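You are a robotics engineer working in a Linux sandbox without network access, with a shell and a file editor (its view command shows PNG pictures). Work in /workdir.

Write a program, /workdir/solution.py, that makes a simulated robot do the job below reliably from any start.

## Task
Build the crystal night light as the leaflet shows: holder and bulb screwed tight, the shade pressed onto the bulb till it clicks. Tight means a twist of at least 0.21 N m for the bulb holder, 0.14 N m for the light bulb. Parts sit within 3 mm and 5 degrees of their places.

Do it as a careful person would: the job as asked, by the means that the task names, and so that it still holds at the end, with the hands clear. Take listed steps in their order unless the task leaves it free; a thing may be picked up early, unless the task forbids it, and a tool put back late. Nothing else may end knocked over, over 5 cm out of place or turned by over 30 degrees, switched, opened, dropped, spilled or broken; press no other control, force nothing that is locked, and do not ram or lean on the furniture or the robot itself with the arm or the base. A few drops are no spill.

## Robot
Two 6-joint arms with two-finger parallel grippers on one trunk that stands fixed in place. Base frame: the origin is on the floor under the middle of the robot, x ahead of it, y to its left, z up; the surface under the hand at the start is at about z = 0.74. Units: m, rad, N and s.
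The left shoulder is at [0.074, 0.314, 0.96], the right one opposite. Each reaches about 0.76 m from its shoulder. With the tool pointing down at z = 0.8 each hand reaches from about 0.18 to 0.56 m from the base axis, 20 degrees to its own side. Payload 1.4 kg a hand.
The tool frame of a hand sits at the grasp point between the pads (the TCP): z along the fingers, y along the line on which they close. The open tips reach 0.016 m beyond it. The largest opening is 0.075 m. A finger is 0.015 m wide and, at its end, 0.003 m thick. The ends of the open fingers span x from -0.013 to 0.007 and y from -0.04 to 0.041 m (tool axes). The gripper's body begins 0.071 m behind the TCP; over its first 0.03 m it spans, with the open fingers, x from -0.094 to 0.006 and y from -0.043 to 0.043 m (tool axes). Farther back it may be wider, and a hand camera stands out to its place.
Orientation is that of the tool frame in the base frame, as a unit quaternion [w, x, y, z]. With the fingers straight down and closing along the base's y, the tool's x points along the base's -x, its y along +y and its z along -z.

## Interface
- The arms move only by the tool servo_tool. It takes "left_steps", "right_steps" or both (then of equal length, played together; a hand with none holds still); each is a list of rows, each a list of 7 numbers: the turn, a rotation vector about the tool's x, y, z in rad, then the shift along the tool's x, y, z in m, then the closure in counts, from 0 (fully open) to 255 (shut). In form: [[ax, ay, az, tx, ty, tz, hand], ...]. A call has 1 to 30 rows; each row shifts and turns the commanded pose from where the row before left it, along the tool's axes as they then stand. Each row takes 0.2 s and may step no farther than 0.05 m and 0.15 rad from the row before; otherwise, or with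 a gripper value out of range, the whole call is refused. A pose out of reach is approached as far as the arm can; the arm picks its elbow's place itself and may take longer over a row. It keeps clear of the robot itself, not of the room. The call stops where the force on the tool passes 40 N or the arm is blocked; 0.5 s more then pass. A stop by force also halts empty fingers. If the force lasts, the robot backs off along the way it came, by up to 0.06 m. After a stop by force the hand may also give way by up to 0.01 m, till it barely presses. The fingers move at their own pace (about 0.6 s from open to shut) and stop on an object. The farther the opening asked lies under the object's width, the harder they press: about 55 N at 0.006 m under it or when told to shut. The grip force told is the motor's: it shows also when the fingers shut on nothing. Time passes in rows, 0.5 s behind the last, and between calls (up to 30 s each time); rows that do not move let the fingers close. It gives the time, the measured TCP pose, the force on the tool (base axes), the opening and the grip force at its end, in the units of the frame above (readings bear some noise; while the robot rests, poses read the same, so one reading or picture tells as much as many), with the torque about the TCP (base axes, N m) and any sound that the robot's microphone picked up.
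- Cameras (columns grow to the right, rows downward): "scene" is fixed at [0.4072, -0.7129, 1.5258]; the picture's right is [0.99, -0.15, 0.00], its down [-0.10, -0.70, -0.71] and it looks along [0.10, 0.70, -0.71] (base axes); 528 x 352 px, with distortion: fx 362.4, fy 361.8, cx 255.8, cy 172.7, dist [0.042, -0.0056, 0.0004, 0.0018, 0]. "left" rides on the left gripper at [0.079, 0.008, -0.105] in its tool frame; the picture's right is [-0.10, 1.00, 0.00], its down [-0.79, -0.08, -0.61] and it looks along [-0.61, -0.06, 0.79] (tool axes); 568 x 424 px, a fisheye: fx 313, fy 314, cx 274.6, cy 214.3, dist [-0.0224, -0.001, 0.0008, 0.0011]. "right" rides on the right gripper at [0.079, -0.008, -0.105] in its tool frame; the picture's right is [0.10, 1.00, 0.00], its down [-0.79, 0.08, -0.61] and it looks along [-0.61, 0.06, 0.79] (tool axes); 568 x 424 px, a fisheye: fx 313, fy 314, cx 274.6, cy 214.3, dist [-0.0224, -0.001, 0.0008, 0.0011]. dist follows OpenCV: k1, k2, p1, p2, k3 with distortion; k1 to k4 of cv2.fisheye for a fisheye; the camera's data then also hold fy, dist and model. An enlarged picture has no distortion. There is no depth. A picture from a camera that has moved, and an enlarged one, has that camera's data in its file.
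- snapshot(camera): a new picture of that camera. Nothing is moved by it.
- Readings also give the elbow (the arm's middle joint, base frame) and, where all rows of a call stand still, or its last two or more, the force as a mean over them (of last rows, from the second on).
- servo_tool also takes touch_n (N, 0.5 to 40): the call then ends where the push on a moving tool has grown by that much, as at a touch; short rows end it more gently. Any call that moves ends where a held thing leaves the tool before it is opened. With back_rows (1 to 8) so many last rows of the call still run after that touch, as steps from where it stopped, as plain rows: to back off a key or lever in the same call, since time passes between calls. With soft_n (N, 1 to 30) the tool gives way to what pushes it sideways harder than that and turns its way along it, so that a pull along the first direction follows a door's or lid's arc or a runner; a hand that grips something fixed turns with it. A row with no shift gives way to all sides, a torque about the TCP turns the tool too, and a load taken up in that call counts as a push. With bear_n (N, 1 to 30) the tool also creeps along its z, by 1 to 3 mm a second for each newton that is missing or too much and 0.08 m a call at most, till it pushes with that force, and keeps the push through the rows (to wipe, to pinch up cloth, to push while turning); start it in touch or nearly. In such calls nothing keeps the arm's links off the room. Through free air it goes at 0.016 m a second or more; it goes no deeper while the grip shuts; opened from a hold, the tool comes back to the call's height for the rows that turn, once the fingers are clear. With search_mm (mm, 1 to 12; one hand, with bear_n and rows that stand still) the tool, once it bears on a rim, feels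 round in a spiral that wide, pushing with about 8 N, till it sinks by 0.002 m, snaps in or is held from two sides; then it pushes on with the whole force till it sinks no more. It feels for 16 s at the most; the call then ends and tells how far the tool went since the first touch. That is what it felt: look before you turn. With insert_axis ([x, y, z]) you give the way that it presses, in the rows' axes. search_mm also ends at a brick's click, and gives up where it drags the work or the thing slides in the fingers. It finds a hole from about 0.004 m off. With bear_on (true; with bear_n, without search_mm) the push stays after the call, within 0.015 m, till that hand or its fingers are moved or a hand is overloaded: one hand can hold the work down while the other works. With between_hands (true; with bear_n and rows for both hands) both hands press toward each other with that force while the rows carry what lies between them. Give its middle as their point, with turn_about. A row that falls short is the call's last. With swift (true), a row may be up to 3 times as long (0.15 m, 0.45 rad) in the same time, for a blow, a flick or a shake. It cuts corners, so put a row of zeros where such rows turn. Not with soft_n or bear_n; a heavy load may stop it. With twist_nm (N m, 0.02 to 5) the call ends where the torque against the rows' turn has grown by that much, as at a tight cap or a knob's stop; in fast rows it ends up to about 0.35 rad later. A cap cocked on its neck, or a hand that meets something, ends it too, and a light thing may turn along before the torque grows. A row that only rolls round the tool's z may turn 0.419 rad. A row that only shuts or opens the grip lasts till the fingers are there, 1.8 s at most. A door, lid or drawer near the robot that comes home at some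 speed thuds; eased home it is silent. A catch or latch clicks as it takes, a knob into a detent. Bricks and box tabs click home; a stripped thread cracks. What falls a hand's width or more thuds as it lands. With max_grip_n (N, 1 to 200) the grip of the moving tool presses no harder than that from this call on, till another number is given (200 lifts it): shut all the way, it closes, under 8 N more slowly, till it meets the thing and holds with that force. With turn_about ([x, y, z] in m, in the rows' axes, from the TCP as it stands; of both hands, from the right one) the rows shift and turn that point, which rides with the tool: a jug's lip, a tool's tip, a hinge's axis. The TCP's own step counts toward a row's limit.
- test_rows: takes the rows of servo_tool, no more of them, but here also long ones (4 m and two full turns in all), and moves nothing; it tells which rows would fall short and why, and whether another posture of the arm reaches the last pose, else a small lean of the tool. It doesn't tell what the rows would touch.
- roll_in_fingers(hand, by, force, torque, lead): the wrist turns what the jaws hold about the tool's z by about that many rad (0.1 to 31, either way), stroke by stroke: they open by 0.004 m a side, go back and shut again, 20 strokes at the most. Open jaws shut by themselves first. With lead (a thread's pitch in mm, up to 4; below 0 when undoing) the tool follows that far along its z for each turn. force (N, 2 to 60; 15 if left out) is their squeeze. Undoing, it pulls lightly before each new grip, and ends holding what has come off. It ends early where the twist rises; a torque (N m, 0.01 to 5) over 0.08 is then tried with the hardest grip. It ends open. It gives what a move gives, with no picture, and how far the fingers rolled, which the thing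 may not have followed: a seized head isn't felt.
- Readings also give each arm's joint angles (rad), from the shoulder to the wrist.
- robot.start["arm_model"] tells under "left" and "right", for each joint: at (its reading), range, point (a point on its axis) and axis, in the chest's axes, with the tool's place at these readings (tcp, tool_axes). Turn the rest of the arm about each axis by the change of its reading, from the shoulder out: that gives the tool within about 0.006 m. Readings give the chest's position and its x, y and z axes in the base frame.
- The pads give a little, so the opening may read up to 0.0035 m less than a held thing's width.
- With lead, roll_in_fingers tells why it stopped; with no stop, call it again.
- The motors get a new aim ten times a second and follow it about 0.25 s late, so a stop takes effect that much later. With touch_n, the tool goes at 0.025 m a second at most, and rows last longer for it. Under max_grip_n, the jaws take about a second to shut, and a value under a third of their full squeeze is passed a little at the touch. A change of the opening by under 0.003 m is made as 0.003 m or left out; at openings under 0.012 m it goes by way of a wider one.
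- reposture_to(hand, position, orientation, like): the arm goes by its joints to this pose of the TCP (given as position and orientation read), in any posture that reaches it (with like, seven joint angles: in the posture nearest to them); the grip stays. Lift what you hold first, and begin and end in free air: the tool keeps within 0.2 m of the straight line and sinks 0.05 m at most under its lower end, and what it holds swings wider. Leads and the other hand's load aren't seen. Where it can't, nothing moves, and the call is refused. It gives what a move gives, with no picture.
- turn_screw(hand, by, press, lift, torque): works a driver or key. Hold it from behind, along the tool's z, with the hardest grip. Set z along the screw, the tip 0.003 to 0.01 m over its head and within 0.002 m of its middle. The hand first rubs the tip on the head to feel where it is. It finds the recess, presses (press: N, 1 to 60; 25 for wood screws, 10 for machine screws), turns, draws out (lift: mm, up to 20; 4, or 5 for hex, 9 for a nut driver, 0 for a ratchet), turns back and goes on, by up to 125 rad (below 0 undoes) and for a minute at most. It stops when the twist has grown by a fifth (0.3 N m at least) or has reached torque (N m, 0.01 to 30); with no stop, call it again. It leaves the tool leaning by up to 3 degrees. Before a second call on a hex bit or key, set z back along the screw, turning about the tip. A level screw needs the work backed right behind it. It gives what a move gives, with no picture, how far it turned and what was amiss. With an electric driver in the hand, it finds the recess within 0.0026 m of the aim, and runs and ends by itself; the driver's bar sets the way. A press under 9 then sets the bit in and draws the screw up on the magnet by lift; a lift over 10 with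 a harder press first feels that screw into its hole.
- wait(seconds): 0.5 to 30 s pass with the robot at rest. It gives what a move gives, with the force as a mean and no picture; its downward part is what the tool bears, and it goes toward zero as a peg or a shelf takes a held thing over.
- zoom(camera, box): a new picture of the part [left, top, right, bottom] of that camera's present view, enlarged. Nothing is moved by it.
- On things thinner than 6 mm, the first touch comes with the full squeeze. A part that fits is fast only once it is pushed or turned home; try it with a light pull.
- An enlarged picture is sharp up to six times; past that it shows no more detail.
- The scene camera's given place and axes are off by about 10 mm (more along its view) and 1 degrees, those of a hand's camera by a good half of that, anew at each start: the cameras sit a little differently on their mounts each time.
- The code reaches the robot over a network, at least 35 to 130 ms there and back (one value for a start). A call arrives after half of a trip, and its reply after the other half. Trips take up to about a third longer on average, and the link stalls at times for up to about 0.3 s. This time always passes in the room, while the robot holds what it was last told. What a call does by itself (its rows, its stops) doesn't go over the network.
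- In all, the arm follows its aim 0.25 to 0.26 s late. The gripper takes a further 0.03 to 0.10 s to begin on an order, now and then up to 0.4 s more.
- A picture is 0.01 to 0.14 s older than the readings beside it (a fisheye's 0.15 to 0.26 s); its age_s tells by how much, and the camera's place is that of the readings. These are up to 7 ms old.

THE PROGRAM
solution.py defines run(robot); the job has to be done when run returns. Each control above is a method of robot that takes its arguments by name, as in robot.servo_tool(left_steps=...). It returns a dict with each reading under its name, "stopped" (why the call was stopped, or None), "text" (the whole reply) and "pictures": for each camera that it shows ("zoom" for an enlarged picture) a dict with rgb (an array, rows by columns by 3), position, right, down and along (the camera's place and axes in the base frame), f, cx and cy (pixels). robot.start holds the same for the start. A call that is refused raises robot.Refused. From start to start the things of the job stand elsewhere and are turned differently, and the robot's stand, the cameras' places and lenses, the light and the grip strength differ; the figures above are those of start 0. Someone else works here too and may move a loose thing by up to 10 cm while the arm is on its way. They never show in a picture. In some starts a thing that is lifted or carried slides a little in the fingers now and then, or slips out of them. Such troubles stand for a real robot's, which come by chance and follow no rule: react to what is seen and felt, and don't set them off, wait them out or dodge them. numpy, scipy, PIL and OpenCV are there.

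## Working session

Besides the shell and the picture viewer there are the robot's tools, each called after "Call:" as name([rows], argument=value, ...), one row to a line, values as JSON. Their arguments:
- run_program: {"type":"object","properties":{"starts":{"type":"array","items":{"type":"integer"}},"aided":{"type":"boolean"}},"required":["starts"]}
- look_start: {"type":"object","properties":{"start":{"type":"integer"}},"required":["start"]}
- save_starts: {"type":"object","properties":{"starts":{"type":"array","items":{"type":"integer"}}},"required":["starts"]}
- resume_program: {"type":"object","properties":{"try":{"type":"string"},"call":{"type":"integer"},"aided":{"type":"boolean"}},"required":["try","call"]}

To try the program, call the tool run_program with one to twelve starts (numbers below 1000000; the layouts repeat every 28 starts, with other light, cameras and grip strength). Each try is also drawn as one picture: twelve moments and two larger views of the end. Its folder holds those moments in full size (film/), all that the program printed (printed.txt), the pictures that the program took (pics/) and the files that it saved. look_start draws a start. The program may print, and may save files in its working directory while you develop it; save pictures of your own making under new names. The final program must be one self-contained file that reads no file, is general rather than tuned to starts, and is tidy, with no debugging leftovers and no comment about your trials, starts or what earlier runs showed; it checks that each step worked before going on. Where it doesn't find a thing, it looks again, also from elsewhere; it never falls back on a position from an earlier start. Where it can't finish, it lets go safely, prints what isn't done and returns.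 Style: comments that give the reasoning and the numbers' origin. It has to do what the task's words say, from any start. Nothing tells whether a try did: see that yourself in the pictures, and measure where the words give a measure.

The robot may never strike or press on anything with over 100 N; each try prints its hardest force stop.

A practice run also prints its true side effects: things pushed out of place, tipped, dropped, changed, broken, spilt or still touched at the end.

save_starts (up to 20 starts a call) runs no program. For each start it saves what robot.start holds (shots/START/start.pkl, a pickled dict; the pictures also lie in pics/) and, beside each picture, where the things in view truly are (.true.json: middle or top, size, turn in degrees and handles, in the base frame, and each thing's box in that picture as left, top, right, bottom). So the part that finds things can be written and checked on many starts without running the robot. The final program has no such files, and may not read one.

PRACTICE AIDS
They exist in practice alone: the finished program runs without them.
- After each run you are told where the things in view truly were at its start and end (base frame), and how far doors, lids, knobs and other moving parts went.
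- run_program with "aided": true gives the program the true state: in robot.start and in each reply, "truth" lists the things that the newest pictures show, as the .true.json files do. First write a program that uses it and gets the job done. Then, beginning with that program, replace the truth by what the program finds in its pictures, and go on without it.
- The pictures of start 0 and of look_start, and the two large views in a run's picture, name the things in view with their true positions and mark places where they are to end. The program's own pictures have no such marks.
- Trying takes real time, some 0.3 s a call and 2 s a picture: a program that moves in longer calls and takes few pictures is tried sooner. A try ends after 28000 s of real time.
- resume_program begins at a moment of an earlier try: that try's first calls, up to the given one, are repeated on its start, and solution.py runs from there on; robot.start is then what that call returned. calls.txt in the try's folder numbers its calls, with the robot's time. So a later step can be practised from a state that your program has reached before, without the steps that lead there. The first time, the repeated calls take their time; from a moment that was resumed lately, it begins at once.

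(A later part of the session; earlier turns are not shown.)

Call:
run_program(starts=[113,128,124,127,142,154,157,144,146,149,141,156], aided=true)

```text
start 113: the program ran to its end; ended at 179 s after 141 calls; force stops 0; side effects: none; picture: runs/043_start113/film.png
truly, at the start (base frame, m): night light foot middle [0.539, -0.05, 0.838], turned 137.0 degrees; bronze collar middle [0.324, 0.243, 0.754], turned -90.0 degrees; large crystal ball middle [0.372, -0.006, 0.763], turned 33.0 degrees; brass bead middle [0.4, 0.336, 0.754], turned -117.0 degrees; small crystal ball middle [0.468, 0.14, 0.764], turned -120.0 degrees; drip dish middle [0.484, 0.335, 0.759], turned 4.0 degrees; candle sleeve middle [0.614, 0.254, 0.751], turned -99.0 degrees; bulb holder middle [0.324, -0.19, 0.763], turned 150.0 degrees; light bulb middle [0.309, -0.43, 0.756], turned 36.0 degrees; small lampshade middle [0.446, -0.338, 0.795], turned -51.0 degrees; crystal ball board middle [0.451, 0.225, 0.749], turned -98.0 degrees; lampshade board middle [0.423, -0.305, 0.751], turned -103.0 degrees
truly, at the end (base frame, m): night light foot middle [0.374, -0.098, 0.838], turned 148.0 degrees; bronze collar middle [0.324, 0.243, 0.754], turned -90.0 degrees; large crystal ball middle [0.372, -0.006, 0.763], turned 33.0 degrees; brass bead middle [0.4, 0.336, 0.754], turned -117.0 degrees; small crystal ball middle [0.468, 0.14, 0.764], turned -120.0 degrees; drip dish middle [0.484, 0.335, 0.759], turned 4.0 degrees; candle sleeve middle [0.614, 0.254, 0.751], turned -99.0 degrees; bulb holder middle [0.324, -0.19, 0.763], turned 150.0 degrees; light bulb middle [0.309, -0.43, 0.756], turned 36.0 degrees; small lampshade middle [0.446, -0.338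, 0.795], turned -51.0 degrees; lampshade board middle [0.423, -0.305, 0.751], turned -103.0 degrees; crystal ball board middle [0.451, 0.225, 0.749], turned -98.0 degrees; folded blue t-shirt middle [0.465, -0.76, 0.771], turned -89.0 degrees; folded blue t-shirt middle [0.475, -0.755, 0.75], turned -91.0 degrees
Stopped, because there is no way to take the bronze collar. Not done: put the bronze collar on the rod; put the large crystal ball on the rod; put the brass bead on the rod; put the small crystal ball on the rod; put the drip dish on the rod; put the candle sleeve on the rod; screw the bulb holder tight; screw the light bulb tight; press the shade on.

start 128: the program ran to its end; ended at 1108 s after 815 calls; force stops 0; side effects: none; picture: runs/043_start128/film.png
truly, at the start (base frame, m): night light foot middle [0.427, 0.008, 0.838], turned 61.0 degrees; bronze collar middle [0.321, 0.252, 0.754], turned -124.0 degrees; large crystal ball middle [0.482, 0.272, 0.769], turned 61.0 degrees; brass bead middle [0.495, 0.424, 0.751], turned 56.0 degrees; small crystal ball middle [0.426, 0.159, 0.756], turned 108.0 degrees; drip dish middle [0.215, 0.414, 0.752], turned 3.0 degrees; candle sleeve middle [0.327, 0.438, 0.751], turned -176.0 degrees; bulb holder middle [0.246, -0.28, 0.763], turned -6.0 degrees; light bulb middle [0.232, -0.078, 0.756], turned -68.0 degrees; small lampshade middle [0.438, -0.292, 0.795], turned 123.0 degrees; crystal ball board middle [0.379, 0.29, 0.749], turned -83.0 degrees; lampshade board middle [0.366, -0.28, 0.751], turned -101.0 degrees; night light leaflet middle [0.668, -0.082, 0.873], turned -84.0 degrees
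truly, at the end (base frame, m): night light foot middle [0.377, -0.028, 0.838], turned 51.0 degrees; bronze collar middle [0.377, -0.029, 0.77], turned -131.0 degrees; large crystal ball middle [0.376, -0.028, 0.797], turned 8.0 degrees; brass bead middle [0.376, -0.028, 0.824], turned -40.0 degrees; drip dish middle [0.377, -0.029, 0.874], turned -26.0 degrees; candle sleeve middle [0.377, -0.029, 0.904], turned 166.0 degrees; bulb holder middle [0.377, -0.028, 0.942], turned 172.0 degrees; light bulb middle [0.377, -0.028, 0.98], turned -54.0 degrees; small lampshade middle [0.377, -0.028, 1.006], turned 108.0 degrees; lampshade board middle [0.366, -0.28, 0.751], turned -101.0 degrees; crystal ball board middle [0.379, 0.29, 0.749], turned -83.0 degrees; folded blue t-shirt middle [0.365, -0.71, 0.771], turned -89.0 degrees; folded blue t-shirt middle [0.375, -0.706, 0.75], turned -91.0 degrees

start 124: the program ran to its end; ended at 1011 s after 697 calls; force stops 0; side effects: none; picture: runs/043_start124/film.png
truly, at the start (base frame, m): night light foot middle [0.576, -0.055, 0.838], turned 19.0 degrees; bronze collar middle [0.321, 0.304, 0.752], turned 84.0 degrees; large crystal ball middle [0.429, 0.246, 0.769], turned -98.0 degrees; brass bead middle [0.576, 0.176, 0.754], turned 83.0 degrees; small crystal ball middle [0.344, 0.473, 0.756], turned -74.0 degrees; drip dish middle [0.595, 0.242, 0.756], turned -168.0 degrees; candle sleeve middle [0.412, 0.376, 0.767], turned 3.0 degrees; bulb holder middle [0.359, -0.321, 0.763], turned 91.0 degrees; light bulb middle [0.319, -0.241, 0.764], turned -1.0 degrees; small lampshade middle [0.482, -0.326, 0.795], turned -159.0 degrees; crystal ball board middle [0.457, 0.281, 0.749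], turned -93.0 degrees; lampshade board middle [0.451, -0.311, 0.751], turned -82.0 degrees; folded blue t-shirt middle [0.465, -0.71, 0.771], turned -89.0 degrees; folded blue t-shirt middle [0.475, -0.706, 0.75], turned -91.0 degrees
truly, at the end (base frame, m): night light foot middle [0.394, -0.057, 0.838], turned 14.0 degrees; bronze collar middle [0.394, -0.056, 0.77], turned 22.0 degrees; large crystal ball middle [0.394, -0.056, 0.797], turned -135.0 degrees; brass bead middle [0.393, -0.057, 0.824], turned 41.0 degrees; drip dish middle [0.394, -0.057, 0.874], turned 142.0 degrees; candle sleeve middle [0.394, -0.057, 0.904], turned -66.0 degrees; bulb holder middle [0.394, -0.057, 0.942], turned -175.0 degrees; light bulb middle [0.394, -0.057, 0.98], turned 147.0 degrees; small lampshade middle [0.394, -0.057, 1.006], turned 165.0 degrees; lampshade board middle [0.451, -0.311, 0.751], turned -82.0 degrees; crystal ball board middle [0.46, 0.286, 0.749], turned -93.0 degrees; folded blue t-shirt middle [0.465, -0.71, 0.771], turned -89.0 degrees; folded blue t-shirt middle [0.475, -0.706, 0.75], turned -91.0 degrees

start 127: the program ran to its end; ended at 995 s after 716 calls; force stops 0; side effects: none; picture: runs/043_start127/film.png
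truly, at the start (base frame, m): night light foot middle [0.56, -0.061, 0.838], turned 53.0 degrees; bronze collar middle [0.468, 0.182, 0.754], turned -134.0 degrees; large crystal ball middle [0.554, 0.227, 0.769], turned -175.0 degrees; brass bead middle [0.48, 0.329, 0.75], turned -32.0 degrees; small crystal ball middle [0.538, 0.132, 0.764], turned -84.0 degrees; drip dish middle [0.404, 0.259, 0.759], turned 0.0 degrees; candle sleeve middle [0.397, 0.361, 0.759], turned 0.0 degrees; bulb holder middle [0.511, -0.228, 0.763], turned -75.0 degrees; light bulb middle [0.402, -0.22, 0.756], turned 47.0 degrees; small lampshade middle [0.491, -0.368, 0.795], turned -121.0 degrees; lampshade board middle [0.476, -0.356, 0.751], turned -76.0 degrees; folded blue t-shirt middle [0.465, -0.76, 0.771], turned -89.0 degrees; folded blue t-shirt middle [0.475, -0.756, 0.75], turned -91.0 degrees; crystal ball board middle [0.445, 0.197, 0.749], turned -84.0 degrees
truly, at the end (base frame, m): night light foot middle [0.394, -0.056, 0.838], turned 59.0 degrees; bronze collar middle [0.394, -0.056, 0.77], turned -175.0 degrees; large crystal ball middle [0.393, -0.056, 0.797], turned 105.0 degrees; brass bead middle [0.393, -0.056, 0.824], turned 147.0 degrees; small crystal ball middle [0.393, -0.056, 0.846], turned -114.0 degrees; drip dish middle [0.394, -0.056, 0.874], turned -30.0 degrees; candle sleeve middle [0.394, -0.056, 0.904], turned -57.0 degrees; bulb holder middle [0.394, -0.056, 0.942], turned -157.0 degrees; light bulb middle [0.394, -0.056, 0.98], turned 88.0 degrees; small lampshade middle [0.394, -0.056, 1.006], turned -47.0 degrees; lampshade board middle [0.476, -0.356, 0.751], turned -76.0 degrees; crystal ball board middle [0.445, 0.197, 0.749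], turned -84.0 degrees; folded blue t-shirt middle [0.465, -0.76, 0.771], turned -89.0 degrees; folded blue t-shirt middle [0.475, -0.756, 0.75], turned -91.0 degrees

start 142: the program ran to its end; ended at 479 s after 428 calls; force stops 0; side effects: none; picture: runs/043_start142/film.png
truly, at the start (base frame, m): night light foot middle [0.456, 0.031, 0.838], turned -136.0 degrees; bronze collar middle [0.511, 0.411, 0.751], turned 48.0 degrees; large crystal ball middle [0.387, 0.209, 0.769], turned -176.0 degrees; brass bead middle [0.279, 0.359, 0.754], turned -163.0 degrees; small crystal ball middle [0.514, 0.24, 0.764], turned 0.0 degrees; drip dish middle [0.342, 0.411, 0.759], turned 62.0 degrees; candle sleeve middle [0.303, 0.319, 0.767], turned -35.0 degrees; bulb holder middle [0.396, -0.114, 0.763], turned -58.0 degrees; light bulb middle [0.327, -0.314, 0.764], turned 14.0 degrees; small lampshade middle [0.504, -0.167, 0.793], turned 178.0 degrees; crystal ball board middle [0.397, 0.303, 0.749], turned -74.0 degrees; lampshade board middle [0.377, -0.223, 0.751], turned -105.0 degrees; night light leaflet middle [0.691, -0.062, 0.873], turned -89.0 degrees
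truly, at the end (base frame, m): night light foot middle [0.343, 0.009, 0.838], turned -133.0 degrees; bronze collar middle [0.343, 0.009, 0.77], turned -23.0 degrees; large crystal ball middle [0.342, 0.009, 0.797], turned 130.0 degrees; brass bead middle [0.343, 0.01, 0.824], turned -152.0 degrees; small crystal ball middle [0.342, 0.009, 0.846], turned -36.0 degrees; drip dish middle [0.342, 0.009, 0.874], turned -26.0 degrees; candle sleeve middle [0.343, 0.009, 0.904], turned -150.0 degrees; bulb holder middle [0.421, -0.143, 0.763], turned 122.0 degrees; light bulb middle [0.327, -0.314, 0.764], turned 14.0 degrees; small lampshade middle [0.504, -0.167, 0.793], turned 178.0 degrees; crystal ball board middle [0.397, 0.303, 0.749], turned -74.0 degrees; folded blue t-shirt middle [0.415, -0.66, 0.771], turned -89.0 degrees; folded blue t-shirt middle [0.425, -0.655, 0.75], turned -91.0 degrees; lampshade board middle [0.377, -0.223, 0.751], turned -105.0 degrees
Stopped, because there is no way to take the bulb holder. Not done: screw the bulb holder tight; screw the light bulb tight; press the shade on.

start 154: the program ran to its end; ended at 1446 s after 1087 calls; force stops 0; side effects: none; picture: runs/043_start154/film.png
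truly, at the start (base frame, m): night light foot middle [0.508, -0.002, 0.838], turned -106.0 degrees; bronze collar middle [0.281, 0.356, 0.751], turned -6.0 degrees; large crystal ball middle [0.468, 0.169, 0.769], turned -55.0 degrees; brass bead middle [0.388, 0.186, 0.754], turned -4.0 degrees; small crystal ball middle [0.538, 0.325, 0.764], turned 21.0 degrees; drip dish middle [0.441, 0.362, 0.759], turned -137.0 degrees; candle sleeve middle [0.318, 0.132, 0.767], turned 172.0 degrees; bulb holder middle [0.323, -0.374, 0.763], turned 48.0 degrees; light bulb middle [0.363, -0.205, 0.764], turned 160.0 degrees; small lampshade middle [0.515, -0.212, 0.795], turned -12.0 degrees; crystal ball board middle [0.428, 0.249, 0.749], turned -81.0 degrees; lampshade board middle [0.401, -0.266, 0.751], turned -85.0 degrees
truly, at the end (base frame, m): night light foot middle [0.393, -0.07, 0.838], turned -99.0 degrees; bronze collar middle [0.394, -0.07, 0.77], turned -40.0 degrees; large crystal ball middle [0.393, -0.07, 0.797], turned -105.0 degrees; brass bead middle [0.393, -0.07, 0.824], turned -41.0 degrees; small crystal ball middle [0.393, -0.07, 0.846], turned -36.0 degrees; drip dish middle [0.394, -0.07, 0.874], turned 170.0 degrees; candle sleeve middle [0.394, -0.07, 0.904], turned 169.0 degrees; bulb holder middle [0.393, -0.07, 0.942], turned -173.0 degrees; light bulb middle [0.393, -0.07, 0.98], turned 158.0 degrees; small lampshade middle [0.393, -0.07, 1.006], turned -43.0 degrees; lampshade board middle [0.401, -0.266, 0.751], turned -85.0 degrees; crystal ball board middle [0.428, 0.249, 0.749], turned -81.0 degrees; folded blue t-shirt middle [0.415, -0.76, 0.771], turned -89.0 degrees; folded blue t-shirt middle [0.425, -0.755, 0.75],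 turned -91.0 degrees

start 157: the program ran to its end; ended at 1077 s after 742 calls; force stops 0; side effects: none; picture: runs/043_start157/film.png
truly, at the start (base frame, m): night light foot middle [0.522, -0.067, 0.838], turned -17.0 degrees; bronze collar middle [0.416, 0.308, 0.754], turned 64.0 degrees; large crystal ball middle [0.338, 0.29, 0.769], turned -30.0 degrees; brass bead middle [0.312, 0.204, 0.751], turned -144.0 degrees; small crystal ball middle [0.674, 0.178, 0.758], turned -101.0 degrees; drip dish middle [0.4, 0.207, 0.759], turned -77.0 degrees; candle sleeve middle [0.346, 0.105, 0.767], turned -95.0 degrees; bulb holder middle [0.308, -0.265, 0.763], turned 8.0 degrees; light bulb middle [0.401, -0.465, 0.764], turned -112.0 degrees; small lampshade middle [0.543, -0.249, 0.792], turned 168.0 degrees; lampshade board middle [0.436, -0.373, 0.751], turned -84.0 degrees; crystal ball board middle [0.449, 0.218, 0.749], turned -77.0 degrees
truly, at the end (base frame, m): night light foot middle [0.395, -0.059, 0.838], turned -19.0 degrees; bronze collar middle [0.395, -0.059, 0.77], turned 11.0 degrees; large crystal ball middle [0.394, -0.059, 0.797], turned -88.0 degrees; brass bead middle [0.395, -0.059, 0.824], turned -153.0 degrees; small crystal ball middle [0.395, -0.059, 0.846], turned -104.0 degrees; drip dish middle [0.395, -0.059, 0.874], turned -106.0 degrees; candle sleeve middle [0.395, -0.059, 0.904], turned -107.0 degrees; bulb holder middle [0.395, -0.059, 0.942], turned -179.0 degrees; light bulb middle [0.395, -0.059, 0.98], turned 155.0 degrees; small lampshade middle [0.395, -0.059, 1.006], turned 153.0 degrees; lampshade board middle [0.436, -0.373, 0.751], turned -84.0 degrees; crystal ball board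 middle [0.448, 0.218, 0.749], turned -78.0 degrees

start 144: the program ran to its end; ended at 1051 s after 725 calls; force stops 0; side effects: none; picture: runs/043_start144/film.png
truly, at the start (base frame, m): night light foot middle [0.47, 0.039, 0.838], turned 76.0 degrees; bronze collar middle [0.477, 0.426, 0.753], turned -126.0 degrees; large crystal ball middle [0.364, 0.453, 0.769], turned 14.0 degrees; brass bead middle [0.27, 0.211, 0.746], turned 66.0 degrees; small crystal ball middle [0.303, 0.296, 0.764], turned -133.0 degrees; drip dish middle [0.291, 0.369, 0.759], turned -92.0 degrees; candle sleeve middle [0.316, 0.222, 0.751], turned -3.0 degrees; bulb holder middle [0.216, -0.317, 0.755], turned 134.0 degrees; light bulb middle [0.218, -0.153, 0.761], turned 92.0 degrees; small lampshade middle [0.399, -0.267, 0.795], turned 106.0 degrees; crystal ball board middle [0.341, 0.368, 0.749], turned -92.0 degrees; lampshade board middle [0.367, -0.184, 0.751], turned -78.0 degrees; folded blue t-shirt middle [0.365, -0.66, 0.771], turned -89.0 degrees; folded blue t-shirt middle [0.375, -0.656, 0.75], turned -91.0 degrees
truly, at the end (base frame, m): night light foot middle [0.347, 0.002, 0.838], turned 71.0 degrees; bronze collar middle [0.347, 0.002, 0.77], turned 157.0 degrees; large crystal ball middle [0.347, 0.002, 0.797], turned -85.0 degrees; drip dish middle [0.347, 0.002, 0.874], turned 118.0 degrees; candle sleeve middle [0.348, 0.002, 0.904], turned -19.0 degrees; bulb holder middle [0.347, 0.002, 0.942], turned -154.0 degrees; light bulb middle [0.347, 0.002, 0.98], turned 169.0 degrees; small lampshade middle [0.347, 0.002, 1.006], turned 111.0 degrees; crystal ball board middle [0.341, 0.368, 0.749], turned -92.0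 degrees; folded blue t-shirt middle [0.365, -0.66, 0.771], turned -89.0 degrees; folded blue t-shirt middle [0.375, -0.656, 0.75], turned -91.0 degrees; lampshade board middle [0.367, -0.184, 0.751], turned -78.0 degrees

start 146: the program ran to its end; ended at 517 s after 445 calls; force stops 0; side effects: none; picture: runs/043_start146/film.png
truly, at the start (base frame, m): night light foot middle [0.414, 0.051, 0.838], turned -141.0 degrees; bronze collar middle [0.234, 0.376, 0.753], turned -5.0 degrees; large crystal ball middle [0.387, 0.303, 0.769], turned -88.0 degrees; brass bead middle [0.244, 0.471, 0.75], turned 40.0 degrees; small crystal ball middle [0.481, 0.272, 0.764], turned 20.0 degrees; drip dish middle [0.317, 0.343, 0.759], turned -93.0 degrees; candle sleeve middle [0.362, 0.227, 0.767], turned 143.0 degrees; bulb holder middle [0.285, -0.35, 0.755], turned 178.0 degrees; light bulb middle [0.21, -0.23, 0.763], turned 159.0 degrees; small lampshade middle [0.39, -0.279, 0.795], turned -168.0 degrees; crystal ball board middle [0.367, 0.34, 0.749], turned -93.0 degrees; lampshade board middle [0.321, -0.19, 0.751], turned -77.0 degrees; folded blue t-shirt middle [0.365, -0.66, 0.771], turned -89.0 degrees; folded blue t-shirt middle [0.375, -0.656, 0.75], turned -91.0 degrees; night light leaflet middle [0.689, 0.156, 0.873], turned -74.0 degrees
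truly, at the end (base frame, m): night light foot middle [0.332, 0.011, 0.838], turned -142.0 degrees; bronze collar middle [0.331, 0.012, 0.77], turned -15.0 degrees; large crystal ball middle [0.332, 0.011, 0.797], turned -164.0 degrees; drip dish middle [0.331, 0.011, 0.874], turned -105.0 degrees; candle sleeve middle [0.332, 0.011, 0.904], turned 113.0 degrees; bulb holder middle [0.285, -0.35, 0.755], turned 178.0 degrees; light bulb middle [0.21, -0.23, 0.763], turned 159.0 degrees; small lampshade middle [0.39, -0.279, 0.795], turned -168.0 degrees; crystal ball board middle [0.368, 0.341, 0.749], turned -94.0 degrees; folded blue t-shirt middle [0.365, -0.66, 0.771], turned -89.0 degrees; folded blue t-shirt middle [0.375, -0.656, 0.75], turned -91.0 degrees; lampshade board middle [0.321, -0.19, 0.751], turned -77.0 degrees
Stopped, because there is no way to take the bulb holder. Not done: screw the bulb holder tight; screw the light bulb tight; press the shade on.

start 149: the program ran to its end; ended at 1277 s after 986 calls; force stops 0; side effects: none; picture: runs/043_start149/film.png
truly, at the start (base frame, m): night light foot middle [0.33, -0.121, 0.838], turned -75.0 degrees; bronze collar middle [0.461, 0.168, 0.754], turned 0.0 degrees; large crystal ball middle [0.457, 0.239, 0.769], turned -45.0 degrees; brass bead middle [0.409, 0.056, 0.746], turned 2.0 degrees; small crystal ball middle [0.27, 0.201, 0.764], turned -24.0 degrees; drip dish middle [0.485, 0.062, 0.753], turned -40.0 degrees; candle sleeve middle [0.432, 0.347, 0.751], turned -178.0 degrees; bulb holder middle [0.236, -0.482, 0.763], turned 166.0 degrees; light bulb middle [0.451, -0.458, 0.764], turned 154.0 degrees; small lampshade middle [0.49, -0.246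, 0.791], turned -83.0 degrees; crystal ball board middle [0.344, 0.202, 0.749], turned -90.0 degrees; lampshade board middle [0.35, -0.37, 0.751], turned -90.0 degrees; folded blue t-shirt middle [0.365, -0.81, 0.771], turned -89.0 degrees; folded blue t-shirt middle [0.375, -0.805, 0.75], turned -91.0 degrees; night light leaflet middle [0.703, -0.006, 0.873], turned -87.0 degrees
truly, at the end (base frame, m): night light foot middle [0.352, -0.103, 0.838], turned -66.0 degrees; bronze collar middle [0.353, -0.103, 0.77], turned -72.0 degrees; large crystal ball middle [0.352, -0.104, 0.797], turned -102.0 degrees; brass bead middle [0.352, -0.104, 0.824], turned -15.0 degrees; small crystal ball middle [0.352, -0.104, 0.846], turned -15.0 degrees; drip dish middle [0.353, -0.104, 0.874], turned -71.0 degrees; candle sleeve middle [0.352, -0.104, 0.904], turned 72.0 degrees; bulb holder middle [0.352, -0.103, 0.942], turned -167.0 degrees; light bulb middle [0.352, -0.103, 0.98], turned 154.0 degrees; small lampshade middle [0.352, -0.103, 1.006], turned -29.0 degrees; lampshade board middle [0.35, -0.37, 0.751], turned -90.0 degrees; crystal ball board middle [0.344, 0.201, 0.749], turned -90.0 degrees; folded blue t-shirt middle [0.365, -0.81, 0.771], turned -89.0 degrees; folded blue t-shirt middle [0.375, -0.805, 0.75], turned -91.0 degrees

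start 141: the program ran to its end; ended at 647 s after 684 calls; force stops 0; side effects: lamp ball big on the floor; picture: runs/043_start141/film.png
truly, at the start (base frame, m): night light foot middle [0.539, -0.05, 0.838], turned 137.0 degrees; bronze collar middle [0.324, 0.243, 0.754], turned -90.0 degrees; large crystal ball middle [0.372, -0.006, 0.763], turned 33.0 degrees; brass bead middle [0.4, 0.336, 0.754], turned -117.0 degrees; small crystal ball middle [0.468, 0.14, 0.764], turned -120.0 degrees; drip dish middle [0.484, 0.335, 0.759], turned 4.0 degrees; candle sleeve middle [0.614, 0.254, 0.751], turned -99.0 degrees; bulb holder middle [0.324, -0.19, 0.763], turned 150.0 degrees; light bulb middle [0.309, -0.43, 0.756], turned 36.0 degrees; small lampshade middle [0.446, -0.338, 0.795], turned -51.0 degrees; crystal ball board middle [0.451, 0.225, 0.749], turned -98.0 degrees; lampshade board middle [0.423, -0.305, 0.751], turned -103.0 degrees
truly, at the end (base frame, m): night light foot middle [0.368, -0.084, 0.838], turned 130.0 degrees; bronze collar middle [0.369, -0.084, 0.77], turned -114.0 degrees; brass bead middle [0.4, 0.336, 0.754], turned -117.0 degrees; small crystal ball middle [0.468, 0.14, 0.764], turned -120.0 degrees; drip dish middle [0.484, 0.335, 0.759], turned 4.0 degrees; candle sleeve middle [0.614, 0.254, 0.751], turned -99.0 degrees; bulb holder middle [0.324, -0.19, 0.763], turned 150.0 degrees; light bulb middle [0.309, -0.43, 0.756], turned 36.0 degrees; small lampshade middle [0.446, -0.338, 0.795], turned -51.0 degrees; lampshade board middle [0.423, -0.305, 0.751], turned -103.0 degrees; crystal ball board middle [0.451, 0.225, 0.749], turned -98.0 degrees; folded blue t-shirt middle [0.465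, -0.76, 0.771], turned -89.0 degrees; folded blue t-shirt middle [0.475, -0.755, 0.75], turned -91.0 degrees
Stopped, because the large crystal ball can't be found. Not done: put the large crystal ball on the rod; put the brass bead on the rod; put the small crystal ball on the rod; put the drip dish on the rod; put the candle sleeve on the rod; screw the bulb holder tight; screw the light bulb tight; press the shade on.

start 156: the program ran to its end; ended at 1080 s after 732 calls; force stops 0; side effects: none; picture: runs/043_start156/film.png
truly, at the start (base frame, m): night light foot middle [0.427, 0.009, 0.838], turned 61.0 degrees; bronze collar middle [0.321, 0.252, 0.754], turned -124.0 degrees; large crystal ball middle [0.482, 0.272, 0.769], turned 61.0 degrees; brass bead middle [0.495, 0.424, 0.751], turned 56.0 degrees; small crystal ball middle [0.426, 0.159, 0.756], turned 108.0 degrees; drip dish middle [0.215, 0.414, 0.752], turned 3.0 degrees; candle sleeve middle [0.327, 0.438, 0.751], turned -176.0 degrees; bulb holder middle [0.247, -0.28, 0.763], turned -6.0 degrees; light bulb middle [0.232, -0.078, 0.756], turned -68.0 degrees; small lampshade middle [0.438, -0.291, 0.795], turned 123.0 degrees; crystal ball board middle [0.379, 0.29, 0.749], turned -83.0 degrees; lampshade board middle [0.366, -0.28, 0.751], turned -101.0 degrees; night light leaflet middle [0.668, -0.082, 0.873], turned -84.0 degrees
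truly, at the end (base frame, m): night light foot middle [0.372, -0.033, 0.838], turned 54.0 degrees; bronze collar middle [0.372, -0.033, 0.77], turned -129.0 degrees; large crystal ball middle [0.372, -0.033, 0.797], turned 10.0 degrees; brass bead middle [0.372, -0.033, 0.824], turned -40.0 degrees; small crystal ball middle [0.372, -0.033, 0.846], turned 123.0 degrees; drip dish middle [0.372, -0.033, 0.874], turned -17.0 degrees; candle sleeve middle [0.373, -0.033, 0.904], turned 74.0 degrees; bulb holder middle [0.372, -0.033, 0.942], turned -160.0 degrees; small lampshade middle [0.372, -0.033, 1.006], turned 112.0 degrees; crystal ball board middle [0.379, 0.29, 0.749], turned -83.0 degrees; lampshade board middle [0.366, -0.28, 0.751], turned -101.0 degrees; folded blue t-shirt middle [0.365, -0.71, 0.771], turned -89.0 degrees; folded blue t-shirt middle [0.375, -0.705, 0.75], turned -91.0 degrees
```

```bash
cd /workdir; for s in 113 128 124 127 142 154 157 144 146 149 141 156; do echo "== $s $(grep -c TROUBLE runs/043_start$s/log.txt) snap@$(awk '/press .*snap/{print $3; exit}' runs/043_start$s/log.txt)"; grep TROUBLE runs/043_start$s/log.txt | cut -d' ' -f3- | sort | uniq -c | cut -c1-120; done; awk '/STEP 1/{f=1} f' runs/043_start113/log.txt | cut -c1-150 | grep -v "dragged\|TRUTH t foot" | head -40
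```

```text
== 113 7 snap@
      7 there is no way to take the bronze collar
== 128 2 snap@15.11
      1 the candle sleeve has not gone onto the rod
      1 the shade has not clicked
== 124 1 snap@15.5
      1 the small lampshade is not where it was
== 127 2 snap@18
      1 the brass bead has not gone onto the rod
      1 the large crystal ball is not where it was
== 142 7 snap@
      1 the bulb holder is not where it was
      1 the small lampshade is not where it was
      5 there is no way to take the bulb holder
== 154 7 snap@13.6
      2 the bronze collar is not where it was
      5 the shade has not clicked
== 157 0 snap@18.4
== 144 2 snap@17.33
      1 the candle sleeve has not gone onto the rod
      1 the shade has not clicked
== 146 7 snap@
      7 there is no way to take the bulb holder
== 149 9 snap@16
      1 the candle sleeve has not gone onto the rod
      1 the drip dish is not where it was
      1 the night light foot is not where it was
      1 the right arm has no clear way
      3 the shade has not clicked
      1 the small lampshade is not where it was
      1 there is no way to take the drip dish
== 141 7 snap@
      6 the large crystal ball can't be found
      1 the large crystal ball is not where it was
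== 156 0 snap@15.5
71 ##### STEP 1 call 75 cpu 33
71 === drag left [541.4 -41.7 740. ] [ 380. -100.  740.] 0.1 64 29.95 1.367
85 #41 t foot 0.75/0.75 measure [ 5.6 -7.6 -0.9] 0.7808
87 #42 rod 0.98/1.00 shaft [  5.4 -10.2 107.9]
91   rod gripped 0.0097
110 #43 t foot 0.77/0.79 measure [ 2.1 -0.1 -1.1] 0.316
120 #45 collar 0.92/1.00 inspect [-2.2  2.3  3. ] 0.2669 5.276
120   margin 0.1934 [0.92, 0.73] 0.2669
120 TROUBLE there is no way to take the bronze collar
129 #47 collar 0.91/1.00 inspect [-0.9  3.1  0.3] 0.3033 0.3033
129   margin 0.1881 [0.91, 0.73] 0.3033
129 TROUBLE there is no way to take the bronze collar
138 #49 collar 0.92/1.00 inspect [-1.1  2.8 -0.1] 0.337 0.337
138   margin 0.1879 [0.92, 0.73] 0.337
138 TROUBLE there is no way to take the bronze collar
147 #51 collar 0.92/1.00 inspect [-1.7  2.9 -0.1] 0.3188 0.3188
147   margin 0.1906 [0.92, 0.73] 0.3188
147 TROUBLE there is no way to take the bronze collar
156 #53 collar 0.92/1.00 inspect [-1.2  2.8  0.2] 0.3443 0.3443
156   margin 0.1924 [0.92, 0.73] 0.3443
156 TROUBLE there is no way to take the bronze collar
165 #55 collar 0.92/1.00 inspect [-1.3  2.5 -0.1] 0.3201 0.3201
165   margin 0.1874 [0.92, 0.73] 0.3201
165 TROUBLE there is no way to take the bronze collar
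174 #57 collar 0.92/1.00 inspect [-1.4  2.5 -0.2] 0.3583 0.3583
174   margin 0.1883 [0.92, 0.73] 0.3583
174 TROUBLE there is no way to take the bronze collar
179 END ['t foot'] cpu 51
```

```bash
cd /workdir && sed -n 20,75p src/h_hands.py; sed -n '/def let_go/,/def fetch/p' src/h_hands.py; cat src/e_room.py | sed -n 15,112p
```

```text
    def grasps(self, arm, thing, leans):
        """The ways to take a thing at such leans that are in reach and clear of the rest, cheapest first."""
        shape, grip = thing.shape, GRIPS[thing.shape]
        ends = [thing.axis, -thing.axis] if grip.either_end else [thing.axis]
        yaws = np.array([turn(UP * a) for a in np.arange(0, 360, 10) * DEG])
        local = (yaws[:, None] @ np.array([attitude(0, a) for a in np.arange(*leans, 5 * DEG)])).reshape(-1, 3, 3)
        rot = np.concatenate([np.c_[np.array(across(a)).T, a] @ local for a in ends])
        axis = np.repeat(ends, len(local), 0)
        keep = (rot[:, 2, 2] < 0.05) & (np.abs(rot[:, 2, 1]) < 0.3) & (joint_room(arm.cal.joints(thing.centre, rot)) > -0.1)
        i, k = np.repeat(np.flatnonzero(keep), len(SEATS)), np.tile(np.arange(len(SEATS)), keep.sum())
        rot, axis = rot[i], axis[i]
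        p = thing.centre + axis * grip.place - np.einsum("nij,nj->ni", rot, SEATS[k])
        q = arm.cal.joints(p, rot)
        room = np.minimum(joint_room(q), joint_room(arm.cal.joints(p + 0.045 * UP, rot)))
        rot, axis, p, q, room, k = (a[room > 0.08] for a in (rot, axis, p, q, room, k))
        if not len(q):
            return []
        centres, radii = arm.spheres(q, grip.opening, load=False)
        tips = np.r_[TIPS, np.zeros(len(radii) - len(TIPS), bool)]
        floor = self.room.floor_distance(centres - self.room.height_error(thing) * UP) - radii
        others = self.room.distance(centres, [shape]) - radii
        itself = (thing.distance(centres) - radii).min(1)
        low, near, far = floor[:, tips].min(1), others[:, tips].min(1), np.minimum(floor, others)[:, ~tips].min(1)
        ok = (low > 0.0008) & (near > 0.001) & (far > 0.004) & (itself > 0.001)
        cost = (0.25 * k + 300 * over_by(0.0025, low) + 400 * over_by(0.006, near) + 100 * over_by(0.02, far)
                + 4 * over_by(0.4, room) + 4 * np.abs(rot[:, 2, 1]) + 0.3 * np.abs(q[:, 5]))
        for failed in self.tried.get(shape, []):  # a grasp that has not worked is not tried again soon
            cost += 1.5 * (np.linalg.norm(rot - failed, axis=(1, 2)) < 0.5)
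        return [Grasp(p[n], rot[n], Hold(thing, rot[n].T @ (thing.centre - p[n]), rot[n].T @ axis[n]), cost[n], k[n])
                for n in np.argsort(cost) if ok[n]]

    def take(self, arm, grasp):
        """Goes over the thing, looks at it on the way down, grips it and lifts it.

        It stops short and gives False if the robot won't go down there, or if the thing, seen from near,
        is turned otherwise than planned.
        """
        thing, rot, seat = grasp.hold.thing, grasp.rot, grasp.hold.centre
        grip, planned = GRIPS[thing.shape], thing.axis
        sign = np.sign(planned @ rot @ grasp.hold.axis)
        self.tried.setdefault(thing.shape, []).append(rot)
        arm.closure = closure_for(grip.opening)
        arm.travel(arm.reach(grasp.p + 0.045 * UP, rot), rest=2)
        if not arm.allows([arm.reach(grasp.p, rot)]):
            return False
        for height, doubt, least in ((0.016, 0.012, 0.5), (0.004, 0.004, 0.4)):
            self.measure(arm, thing, doubt, least)
            if angle(thing.axis, planned) > 10 * DEG:
                self.tried[thing.shape].pop()
                return False
            arm.line(thing.centre - rot @ seat + height * UP, rot, 0.012)
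        self.measure(arm, thing, 0.003, 0.4)
        n = arm.nudges
        self.say("at grasp", arm.settle(thing.centre - rot @ seat, rot, seat, 0.0012, 0.0009, 0.035), arm.nudges - n, (arm.pose()[0] - thing.centre + rot @ seat) * 1000)
        arm.grip(0, grip.force)
        self.say("gripped", arm.opening, arm.reply[arm.side + "_grasp_force"])
    def let_go(self, arm):
        arm.grip(GRIPS[arm.unload().shape].opening)

    def free_spots(self, arm, thing):
        """Level places with room round them, those that suit the arm and lie near the thing first."""
        x, y = np.meshgrid(np.arange(max(0.26, self.room.front + 0.07), 0.56, 0.02), np.arange(-0.46, 0.46, 0.02))
        spots = np.c_[x.ravel(), y.ravel(), [TABLE + 0.012] * x.size]
        edges = np.min([np.abs(b.outside(spots)) for b in self.room.boards], 0)
        space = self.room.distance(spots, [thing.shape]) - thing.shape.reach
        cost = (10 * np.abs(arm.span(spots) - 0.37) + 60 * over_by(0.05, space) + 10 * over_by(0.12, np.abs(spots[:, 1]))
                + 2 * np.linalg.norm(flat(thing.centre - spots), axis=1))
        found = []
        for n in np.argsort(cost):
            if edges[n] > thing.shape.reach + 0.005 and space[n] > 0.02 and all(norm(spots[n] - s) > 0.06 for s in found):
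                found.append(spots[n])
        return [np.r_[s[:2], self.room.level(s)] for s in found[:5]]

    def rests(self, user, thing, tilt):
        """Ways for a thing to rest at free spots: standing if it can, or else lying at that tilt with
        its top as near to the robot's side as the wrist may allow."""
        shape = thing.shape
        ways = [(0.0, 0)] * (shape is not BULB) + [(tilt, a) for a in (180, 130, -130, 95, -95, 60, -60, 0) if tilt > 0.3]
        spots = self.free_spots(user, thing)
        for tilt, azimuth in ways:
            for spot in spots:
                axis = leaning(tilt, user.heading(spot) + azimuth * DEG)
                yield Thing(shape, spot + shape.depth(axis) * UP, axis)

    def lying_tilt(self, thing):
        """A ball rests at any tilt; a thing that is upside down can only be laid on its side at first."""
        return GRIPS[thing.shape].lying or min(angle(thing.axis, UP), np.pi / 2)

    def best_grasp(self, arm, thing, fitness):
        """The cheapest grasp, counting what the fitness function makes of its hold; None if there is none."""
        grasps = self.grasps(arm, thing, GRIPS[thing.shape].leans)
        holds = {grasp.kind[0]: grasp.hold for grasp in reversed(grasps)}
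        # The hold will come out a few degrees off the plan, and should still do then.
        extra = {lean: fitness(hold) + 2 * sum(np.isinf(fitness(pivoted(hold, by * DEG))) for by in (-4, 4))
                 for lean, hold in holds.items()}
        for grasp in grasps:  # a ball's bore is known well enough only once the ball stands on its flat
            grasp.cost += extra[grasp.kind[0]] + 5 * (thing.shape in BALLS and thing.axis[2] < 0.99)
        return min((g for g in grasps if np.isfinite(g.cost)), key=lambda g: g.cost, default=None)

    def plan_shift(self, user, thing, fitness):
        """An arm, its grasp and its way to put the thing down, so that the user arm can then take it
        for the lamp, with the cost of the worst of the three grasps; failing that, any shift."""
        best = (np.inf, None, None, None)
        for arm in (user, user.other):
            picks = {g.kind: g for g in reversed(self.grasps(arm, thing, ANY_LEAN))}
            for there in self.rests(user, thing, self.lying_tilt(thing)) if picks else ():
                pairs = [(picks[g.kind], g) for g in self.grasps(arm, there, ANY_LEAN) if g.kind in picks]
                if pairs:
                    pick, drop = min(pairs, key=lambda pair: pair[0].cost + pair[1].cost)
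                    then = self.best_grasp(user, there, fitness)
                    cost = max(pick.cost, drop.cost, then.cost if then else 20) + 0.5 * (arm is not user)
                    best = min(best, (cost, arm, pick, drop), key=lambda plan: plan[0])
                    if cost < max(2.5, pick.cost + 0.6):
                        return best
        return best

    def put_down(self, arm, there, rot):
        """Sets the thing in the hand down at that place, with the tool turned about like rot."""
        hold, shape = arm.held, there.shape
        axis, hand = there.axis * np.sign(there.axis @ rot @ hold.axis), hand_spheres(GRIPS[shape].opening)
        level = self.room.level(there.centre)

        def over(height):
            """The pose in which the thing, or else the hand, is that far over the surface."""
            now = swing(rot @ hold.axis, axis) @ rot if angle(rot @ hold.axis, axis) < 0.2 else rot
            depth = max(shape.depth(now @ hold.axis), np.max(hand[:, 3] - (hand[:, :3] - hold.centre) @ now[2]) + 0.001)
            return np.r_[there.centre[:2], level + depth + height] - now @ hold.centre, now

        arm.travel(arm.reach(*over(0.03)), rest=2)
        try:
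            self.check_hold(arm)
        except Trouble:
            pass  # the fingers still feel it, and it has to go down all the same
        arm.line(*over(0.006), 0.012)
        arm.settle(*over(0.0), hold.centre, 0.004, 0.001, 0.03, 4)
        self.let_go(arm)
        arm.back_off(0.045 * UP)

    def set_aside(self, arm):
        """Puts down whatever the hand holds at a free spot, as nearly at rest as the hold allows."""
        hold, shape, options = arm.held, arm.held.thing.shape, []
        self.say("SET ASIDE", shape.name)
        for spot, aside, lean in product(self.free_spots(arm, hold.thing), range(-120, 121, 30), range(-40, 71, 5)):
            rot = attitude(arm.heading(spot) + aside * DEG, lean * DEG)
            axis = rot @ hold.axis
            there = Thing(shape, spot + shape.depth(axis) * UP, axis)
            q = arm.cal.joints(there.centre - rot @ hold.centre + np.outer([0, 0.045], UP), rot)
            if joint_room(q).min() > 0.12:
                tilt = np.arccos(abs(axis[2])) if GRIPS[shape].either_end else angle(axis, UP)
                # It should stand, or else lie, and the hand should not have to let it fall for want of room.
                fall = over_by(0.001, arm.clearance(q[0], GRIPS[shape].opening, load=False))
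                cost = 4 * min(tilt + (shape is BULB), abs(tilt - (GRIPS[shape].lying or np.pi / 2)) + 0.3) + 300 * fall
                options.append((cost + 4 * over_by(0.35, joint_room(q).min()) + 0.1 * abs(aside * DEG), there, rot))
        if not options:
            raise Trouble("there is no place to put the %s down" % shape.name)
        self.put_down(arm, *min(options, key=lambda option: option[0])[1:])

    def examine(self, user, shape):
        """Finds out just how a loose part lies, with the camera that gets nearest to it."""
        if not self.knows(shape):
            self.locate(shape)
        centre = self.room.things[shape].centre
        arm = user.other if user.span(centre) > max(0.68, user.other.span(centre)) else user
        self.look_round(arm, centre)
        (self.inspect_ball if shape in BALLS else self.inspect)(arm, self.room.things[shape])

    def plan_fetch(self, user, thing, fitness, keen):
        """The next move toward getting a part into that hand: an arm, its grasp and, unless that is the
        hold wanted, how to put down again what it takes.  If keen, a poor grasp is bettered by a shift."""
        pick = self.best_grasp(user, thing, fitness)
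        plan = (pick.cost if pick else np.inf, user, pick, None)
        if not pick or keen and pick.cost > 3.5:
            shift = self.plan_shift(user, thing, fitness)
            plan = shift if shift[0] + 1 < plan[0] else plan
        if not plan[2] and thing.shape in BALLS:  # a ball can be brought nearer without regard to its bore
            thing.axis = UP
            plan = self.plan_shift(user, thing, fitness)
        loose = [self.room.things[s] for s in self.neighbours(thing.centre) if s not in (thing.shape, FOOT)]
        for other in sorted(loose, key=lambda t: t.distance(thing.centre)):
            if not plan[2] and other.distance(thing.centre) < thing.shape.reach + 0.03:  # it may be in the way
                self.examine(user, other.shape)
                plan = self.plan_shift(user, self.room.things[other.shape], lambda hold: 0.0)
        if not plan[2]:
            raise Trouble("there is no way to take the %s" % thing.shape.name)
        self.say("=== grasp", plan[2].hold.thing.shape.name, plan[1].side, "shift" if plan[3] else "", plan[0], plan[2].kind, angle(plan[2].rot[:, 2], -UP) / DEG)
        return plan[1:]

    def fetch(self, user, shape, fitness):


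class Thing:
    """A part in its place; score tells how well it was recognised there, and is 0 once it is lost."""

    def __init__(self, shape, centre, axis, score=1.0):
        self.shape, self.centre, self.axis = shape, np.array(centre, float), np.array(axis, float)
        self.score, self.mark = score, None

    def distance(self, points):
        rel = points - self.centre
        z = rel @ self.axis
        r = np.sqrt(np.maximum(np.sum(rel * rel, -1) - z * z, 0))
        best = np.inf
        for radius, lo, hi, soft in np.array(SOLIDS[self.shape]) * 1e-3:
            a, b = r - radius + soft, np.abs(z - (lo + hi) / 2) - (hi - lo) / 2 + soft
            best = np.minimum(best, np.hypot(np.maximum(a, 0), np.maximum(b, 0)) + np.minimum(np.maximum(a, b), 0) - soft)
        return best

    def hull(self):
        """Points on its surface, but for those on anything as thin as the rod."""
        out = leaning(np.full(16, np.pi / 2), np.arange(16) * np.pi / 8)[:2].T @ np.array(across(self.axis))
        r, z = (a[self.shape.r > 0.006, None, None] for a in (self.shape.r, self.shape.z))
        return (self.centre + r * out + z * self.axis).reshape(-1, 3)


class Box:
    def __init__(self, centre, half, axes=np.eye(3)):
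        self.centre, self.half, self.axes = np.array(centre, float), np.array(half, float), axes

    def distance(self, points):
        d = np.abs((points - self.centre) @ self.axes) - self.half
        return np.linalg.norm(np.maximum(d, 0), axis=-1) + np.minimum(d.max(-1), 0)

    def outside(self, points):
        """Distance from its outline, seen from above; negative over it."""
        d = (np.abs((points - self.centre) @ self.axes) - self.half)[..., :2]
        return np.linalg.norm(np.maximum(d, 0), axis=-1) + np.minimum(d.max(-1), 0)


class Room:
    def __init__(self):
        self.things, self.boards, self.studs, self.front = {}, [], [], 0.0
        # The robot's own beam, trunk and shoulders, as far out as test_rows keeps the hand from them.
        self.walls = [Box([0, 0, 0.822], [0.171, 0.435, 0.027]), Box([0, 0, 0.7], [0.045, 0.18, 0.37]),
                      Box([0.02, 0.3, 0.93], [0.085, 0.08, 0.045]), Box([0.02, -0.3, 0.93], [0.085, 0.08, 0.045])]

    def add_board(self, board, studs):
        self.boards.append(board)
        self.studs += [Box(board.centre + board.axes @ [x, y, (BOARD + height) / 2], [width / 2, width / 2, height / 2], board.axes)
                       for x, y, width, height in np.array(studs) * 1e-3]

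    def level(self, point):
        """Height of the surface under a point."""
        return TABLE + BOARD * any(b.outside(point) < 0 for b in self.boards)

    def rest_height(self, thing):
        """The height that a resting thing's middle must have, and how sure that is."""
        shape = thing.shape
        if shape is FOOT:
            return TABLE, 0.0005
        out = min([b.outside(thing.centre) for b in self.boards], default=1)
        if shape.radius < abs(out) and out < 0.1:
            return self.level(thing.centre) + shape.depth(thing.axis) - 0.0005, 0.0012
        return TABLE + BOARD / 2 + shape.depth(thing.axis), 0.005

    def height_error(self, thing):
        """By how much a resting thing seems to hover; the calibration leaves up to 8 mm of that."""
        hull = thing.hull()
        lowest = hull[hull[:, 2] < hull[:, 2].min() + 0.001].mean(0)
        return np.clip(lowest[2] - self.level(lowest), -0.01, 0.01)

    def floor_distance(self, points):
        return np.min([points[..., 2] - TABLE] + [b.distance(points) for b in self.boards], 0)

    def distance(self, points, skip=()):
        """Distance to all that stands on the table and the boards."""
        others = [t for s, t in self.things.items() if s not in skip] + self.studs + self.walls
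        return np.min([np.ones(points.shape[:-1])] + [t.distance(points) for t in others], 0)


# The hand as spheres (x, y, z, radius; mm, tool axes).  A finger's y counts from its pad.
FINGER = np.array([(4.5, 1.5, 14.5, 1.5), (-4.5, 1.5, 14.5, 1.5), (4.5, 2, 6, 2.5), (-11, 2, 6, 2.5), (4, 3, -5, 3.5),
                   (-8, 3, -5, 3.5), (-20, 3, -5, 3.5), (2, 5, -20, 6), (-15, 5, -20, 6), (-32, 5, -20, 6),
                   (0, 10, -38, 10), (-28, 10, -38, 10), (-55, 10, -38, 10), (-3, 11, -56, 13),
                   (-42, 11, -56, 13), (-78, 11, -58, 13)]) * 1e-3
BODY = np.array([(x, y, -81, 16) for x in (-79, -56, -33, -9) for y in (-30, -10, 10, 30)]
                + [(-44, 0, -118, 40), (-44, 0, -160, 40), (20, 0, -118, 10), (45, 0, -118, 10),
                   (68, 0, -115, 12), (84, 0, -111, 19)]) * 1e-3
TIPS = np.tile(np.arange(len(FINGER)) < 7, 2)  # the spheres that come near the surface in a grasp


def hand_spheres(opening):
    fingers = np.r_[FINGER, FINGER]
    fingers[:, 1] = (fingers[:, 1] + opening / 2) * np.repeat([1, -1], len(FINGER))
    return np.r_[fingers, BODY]
```

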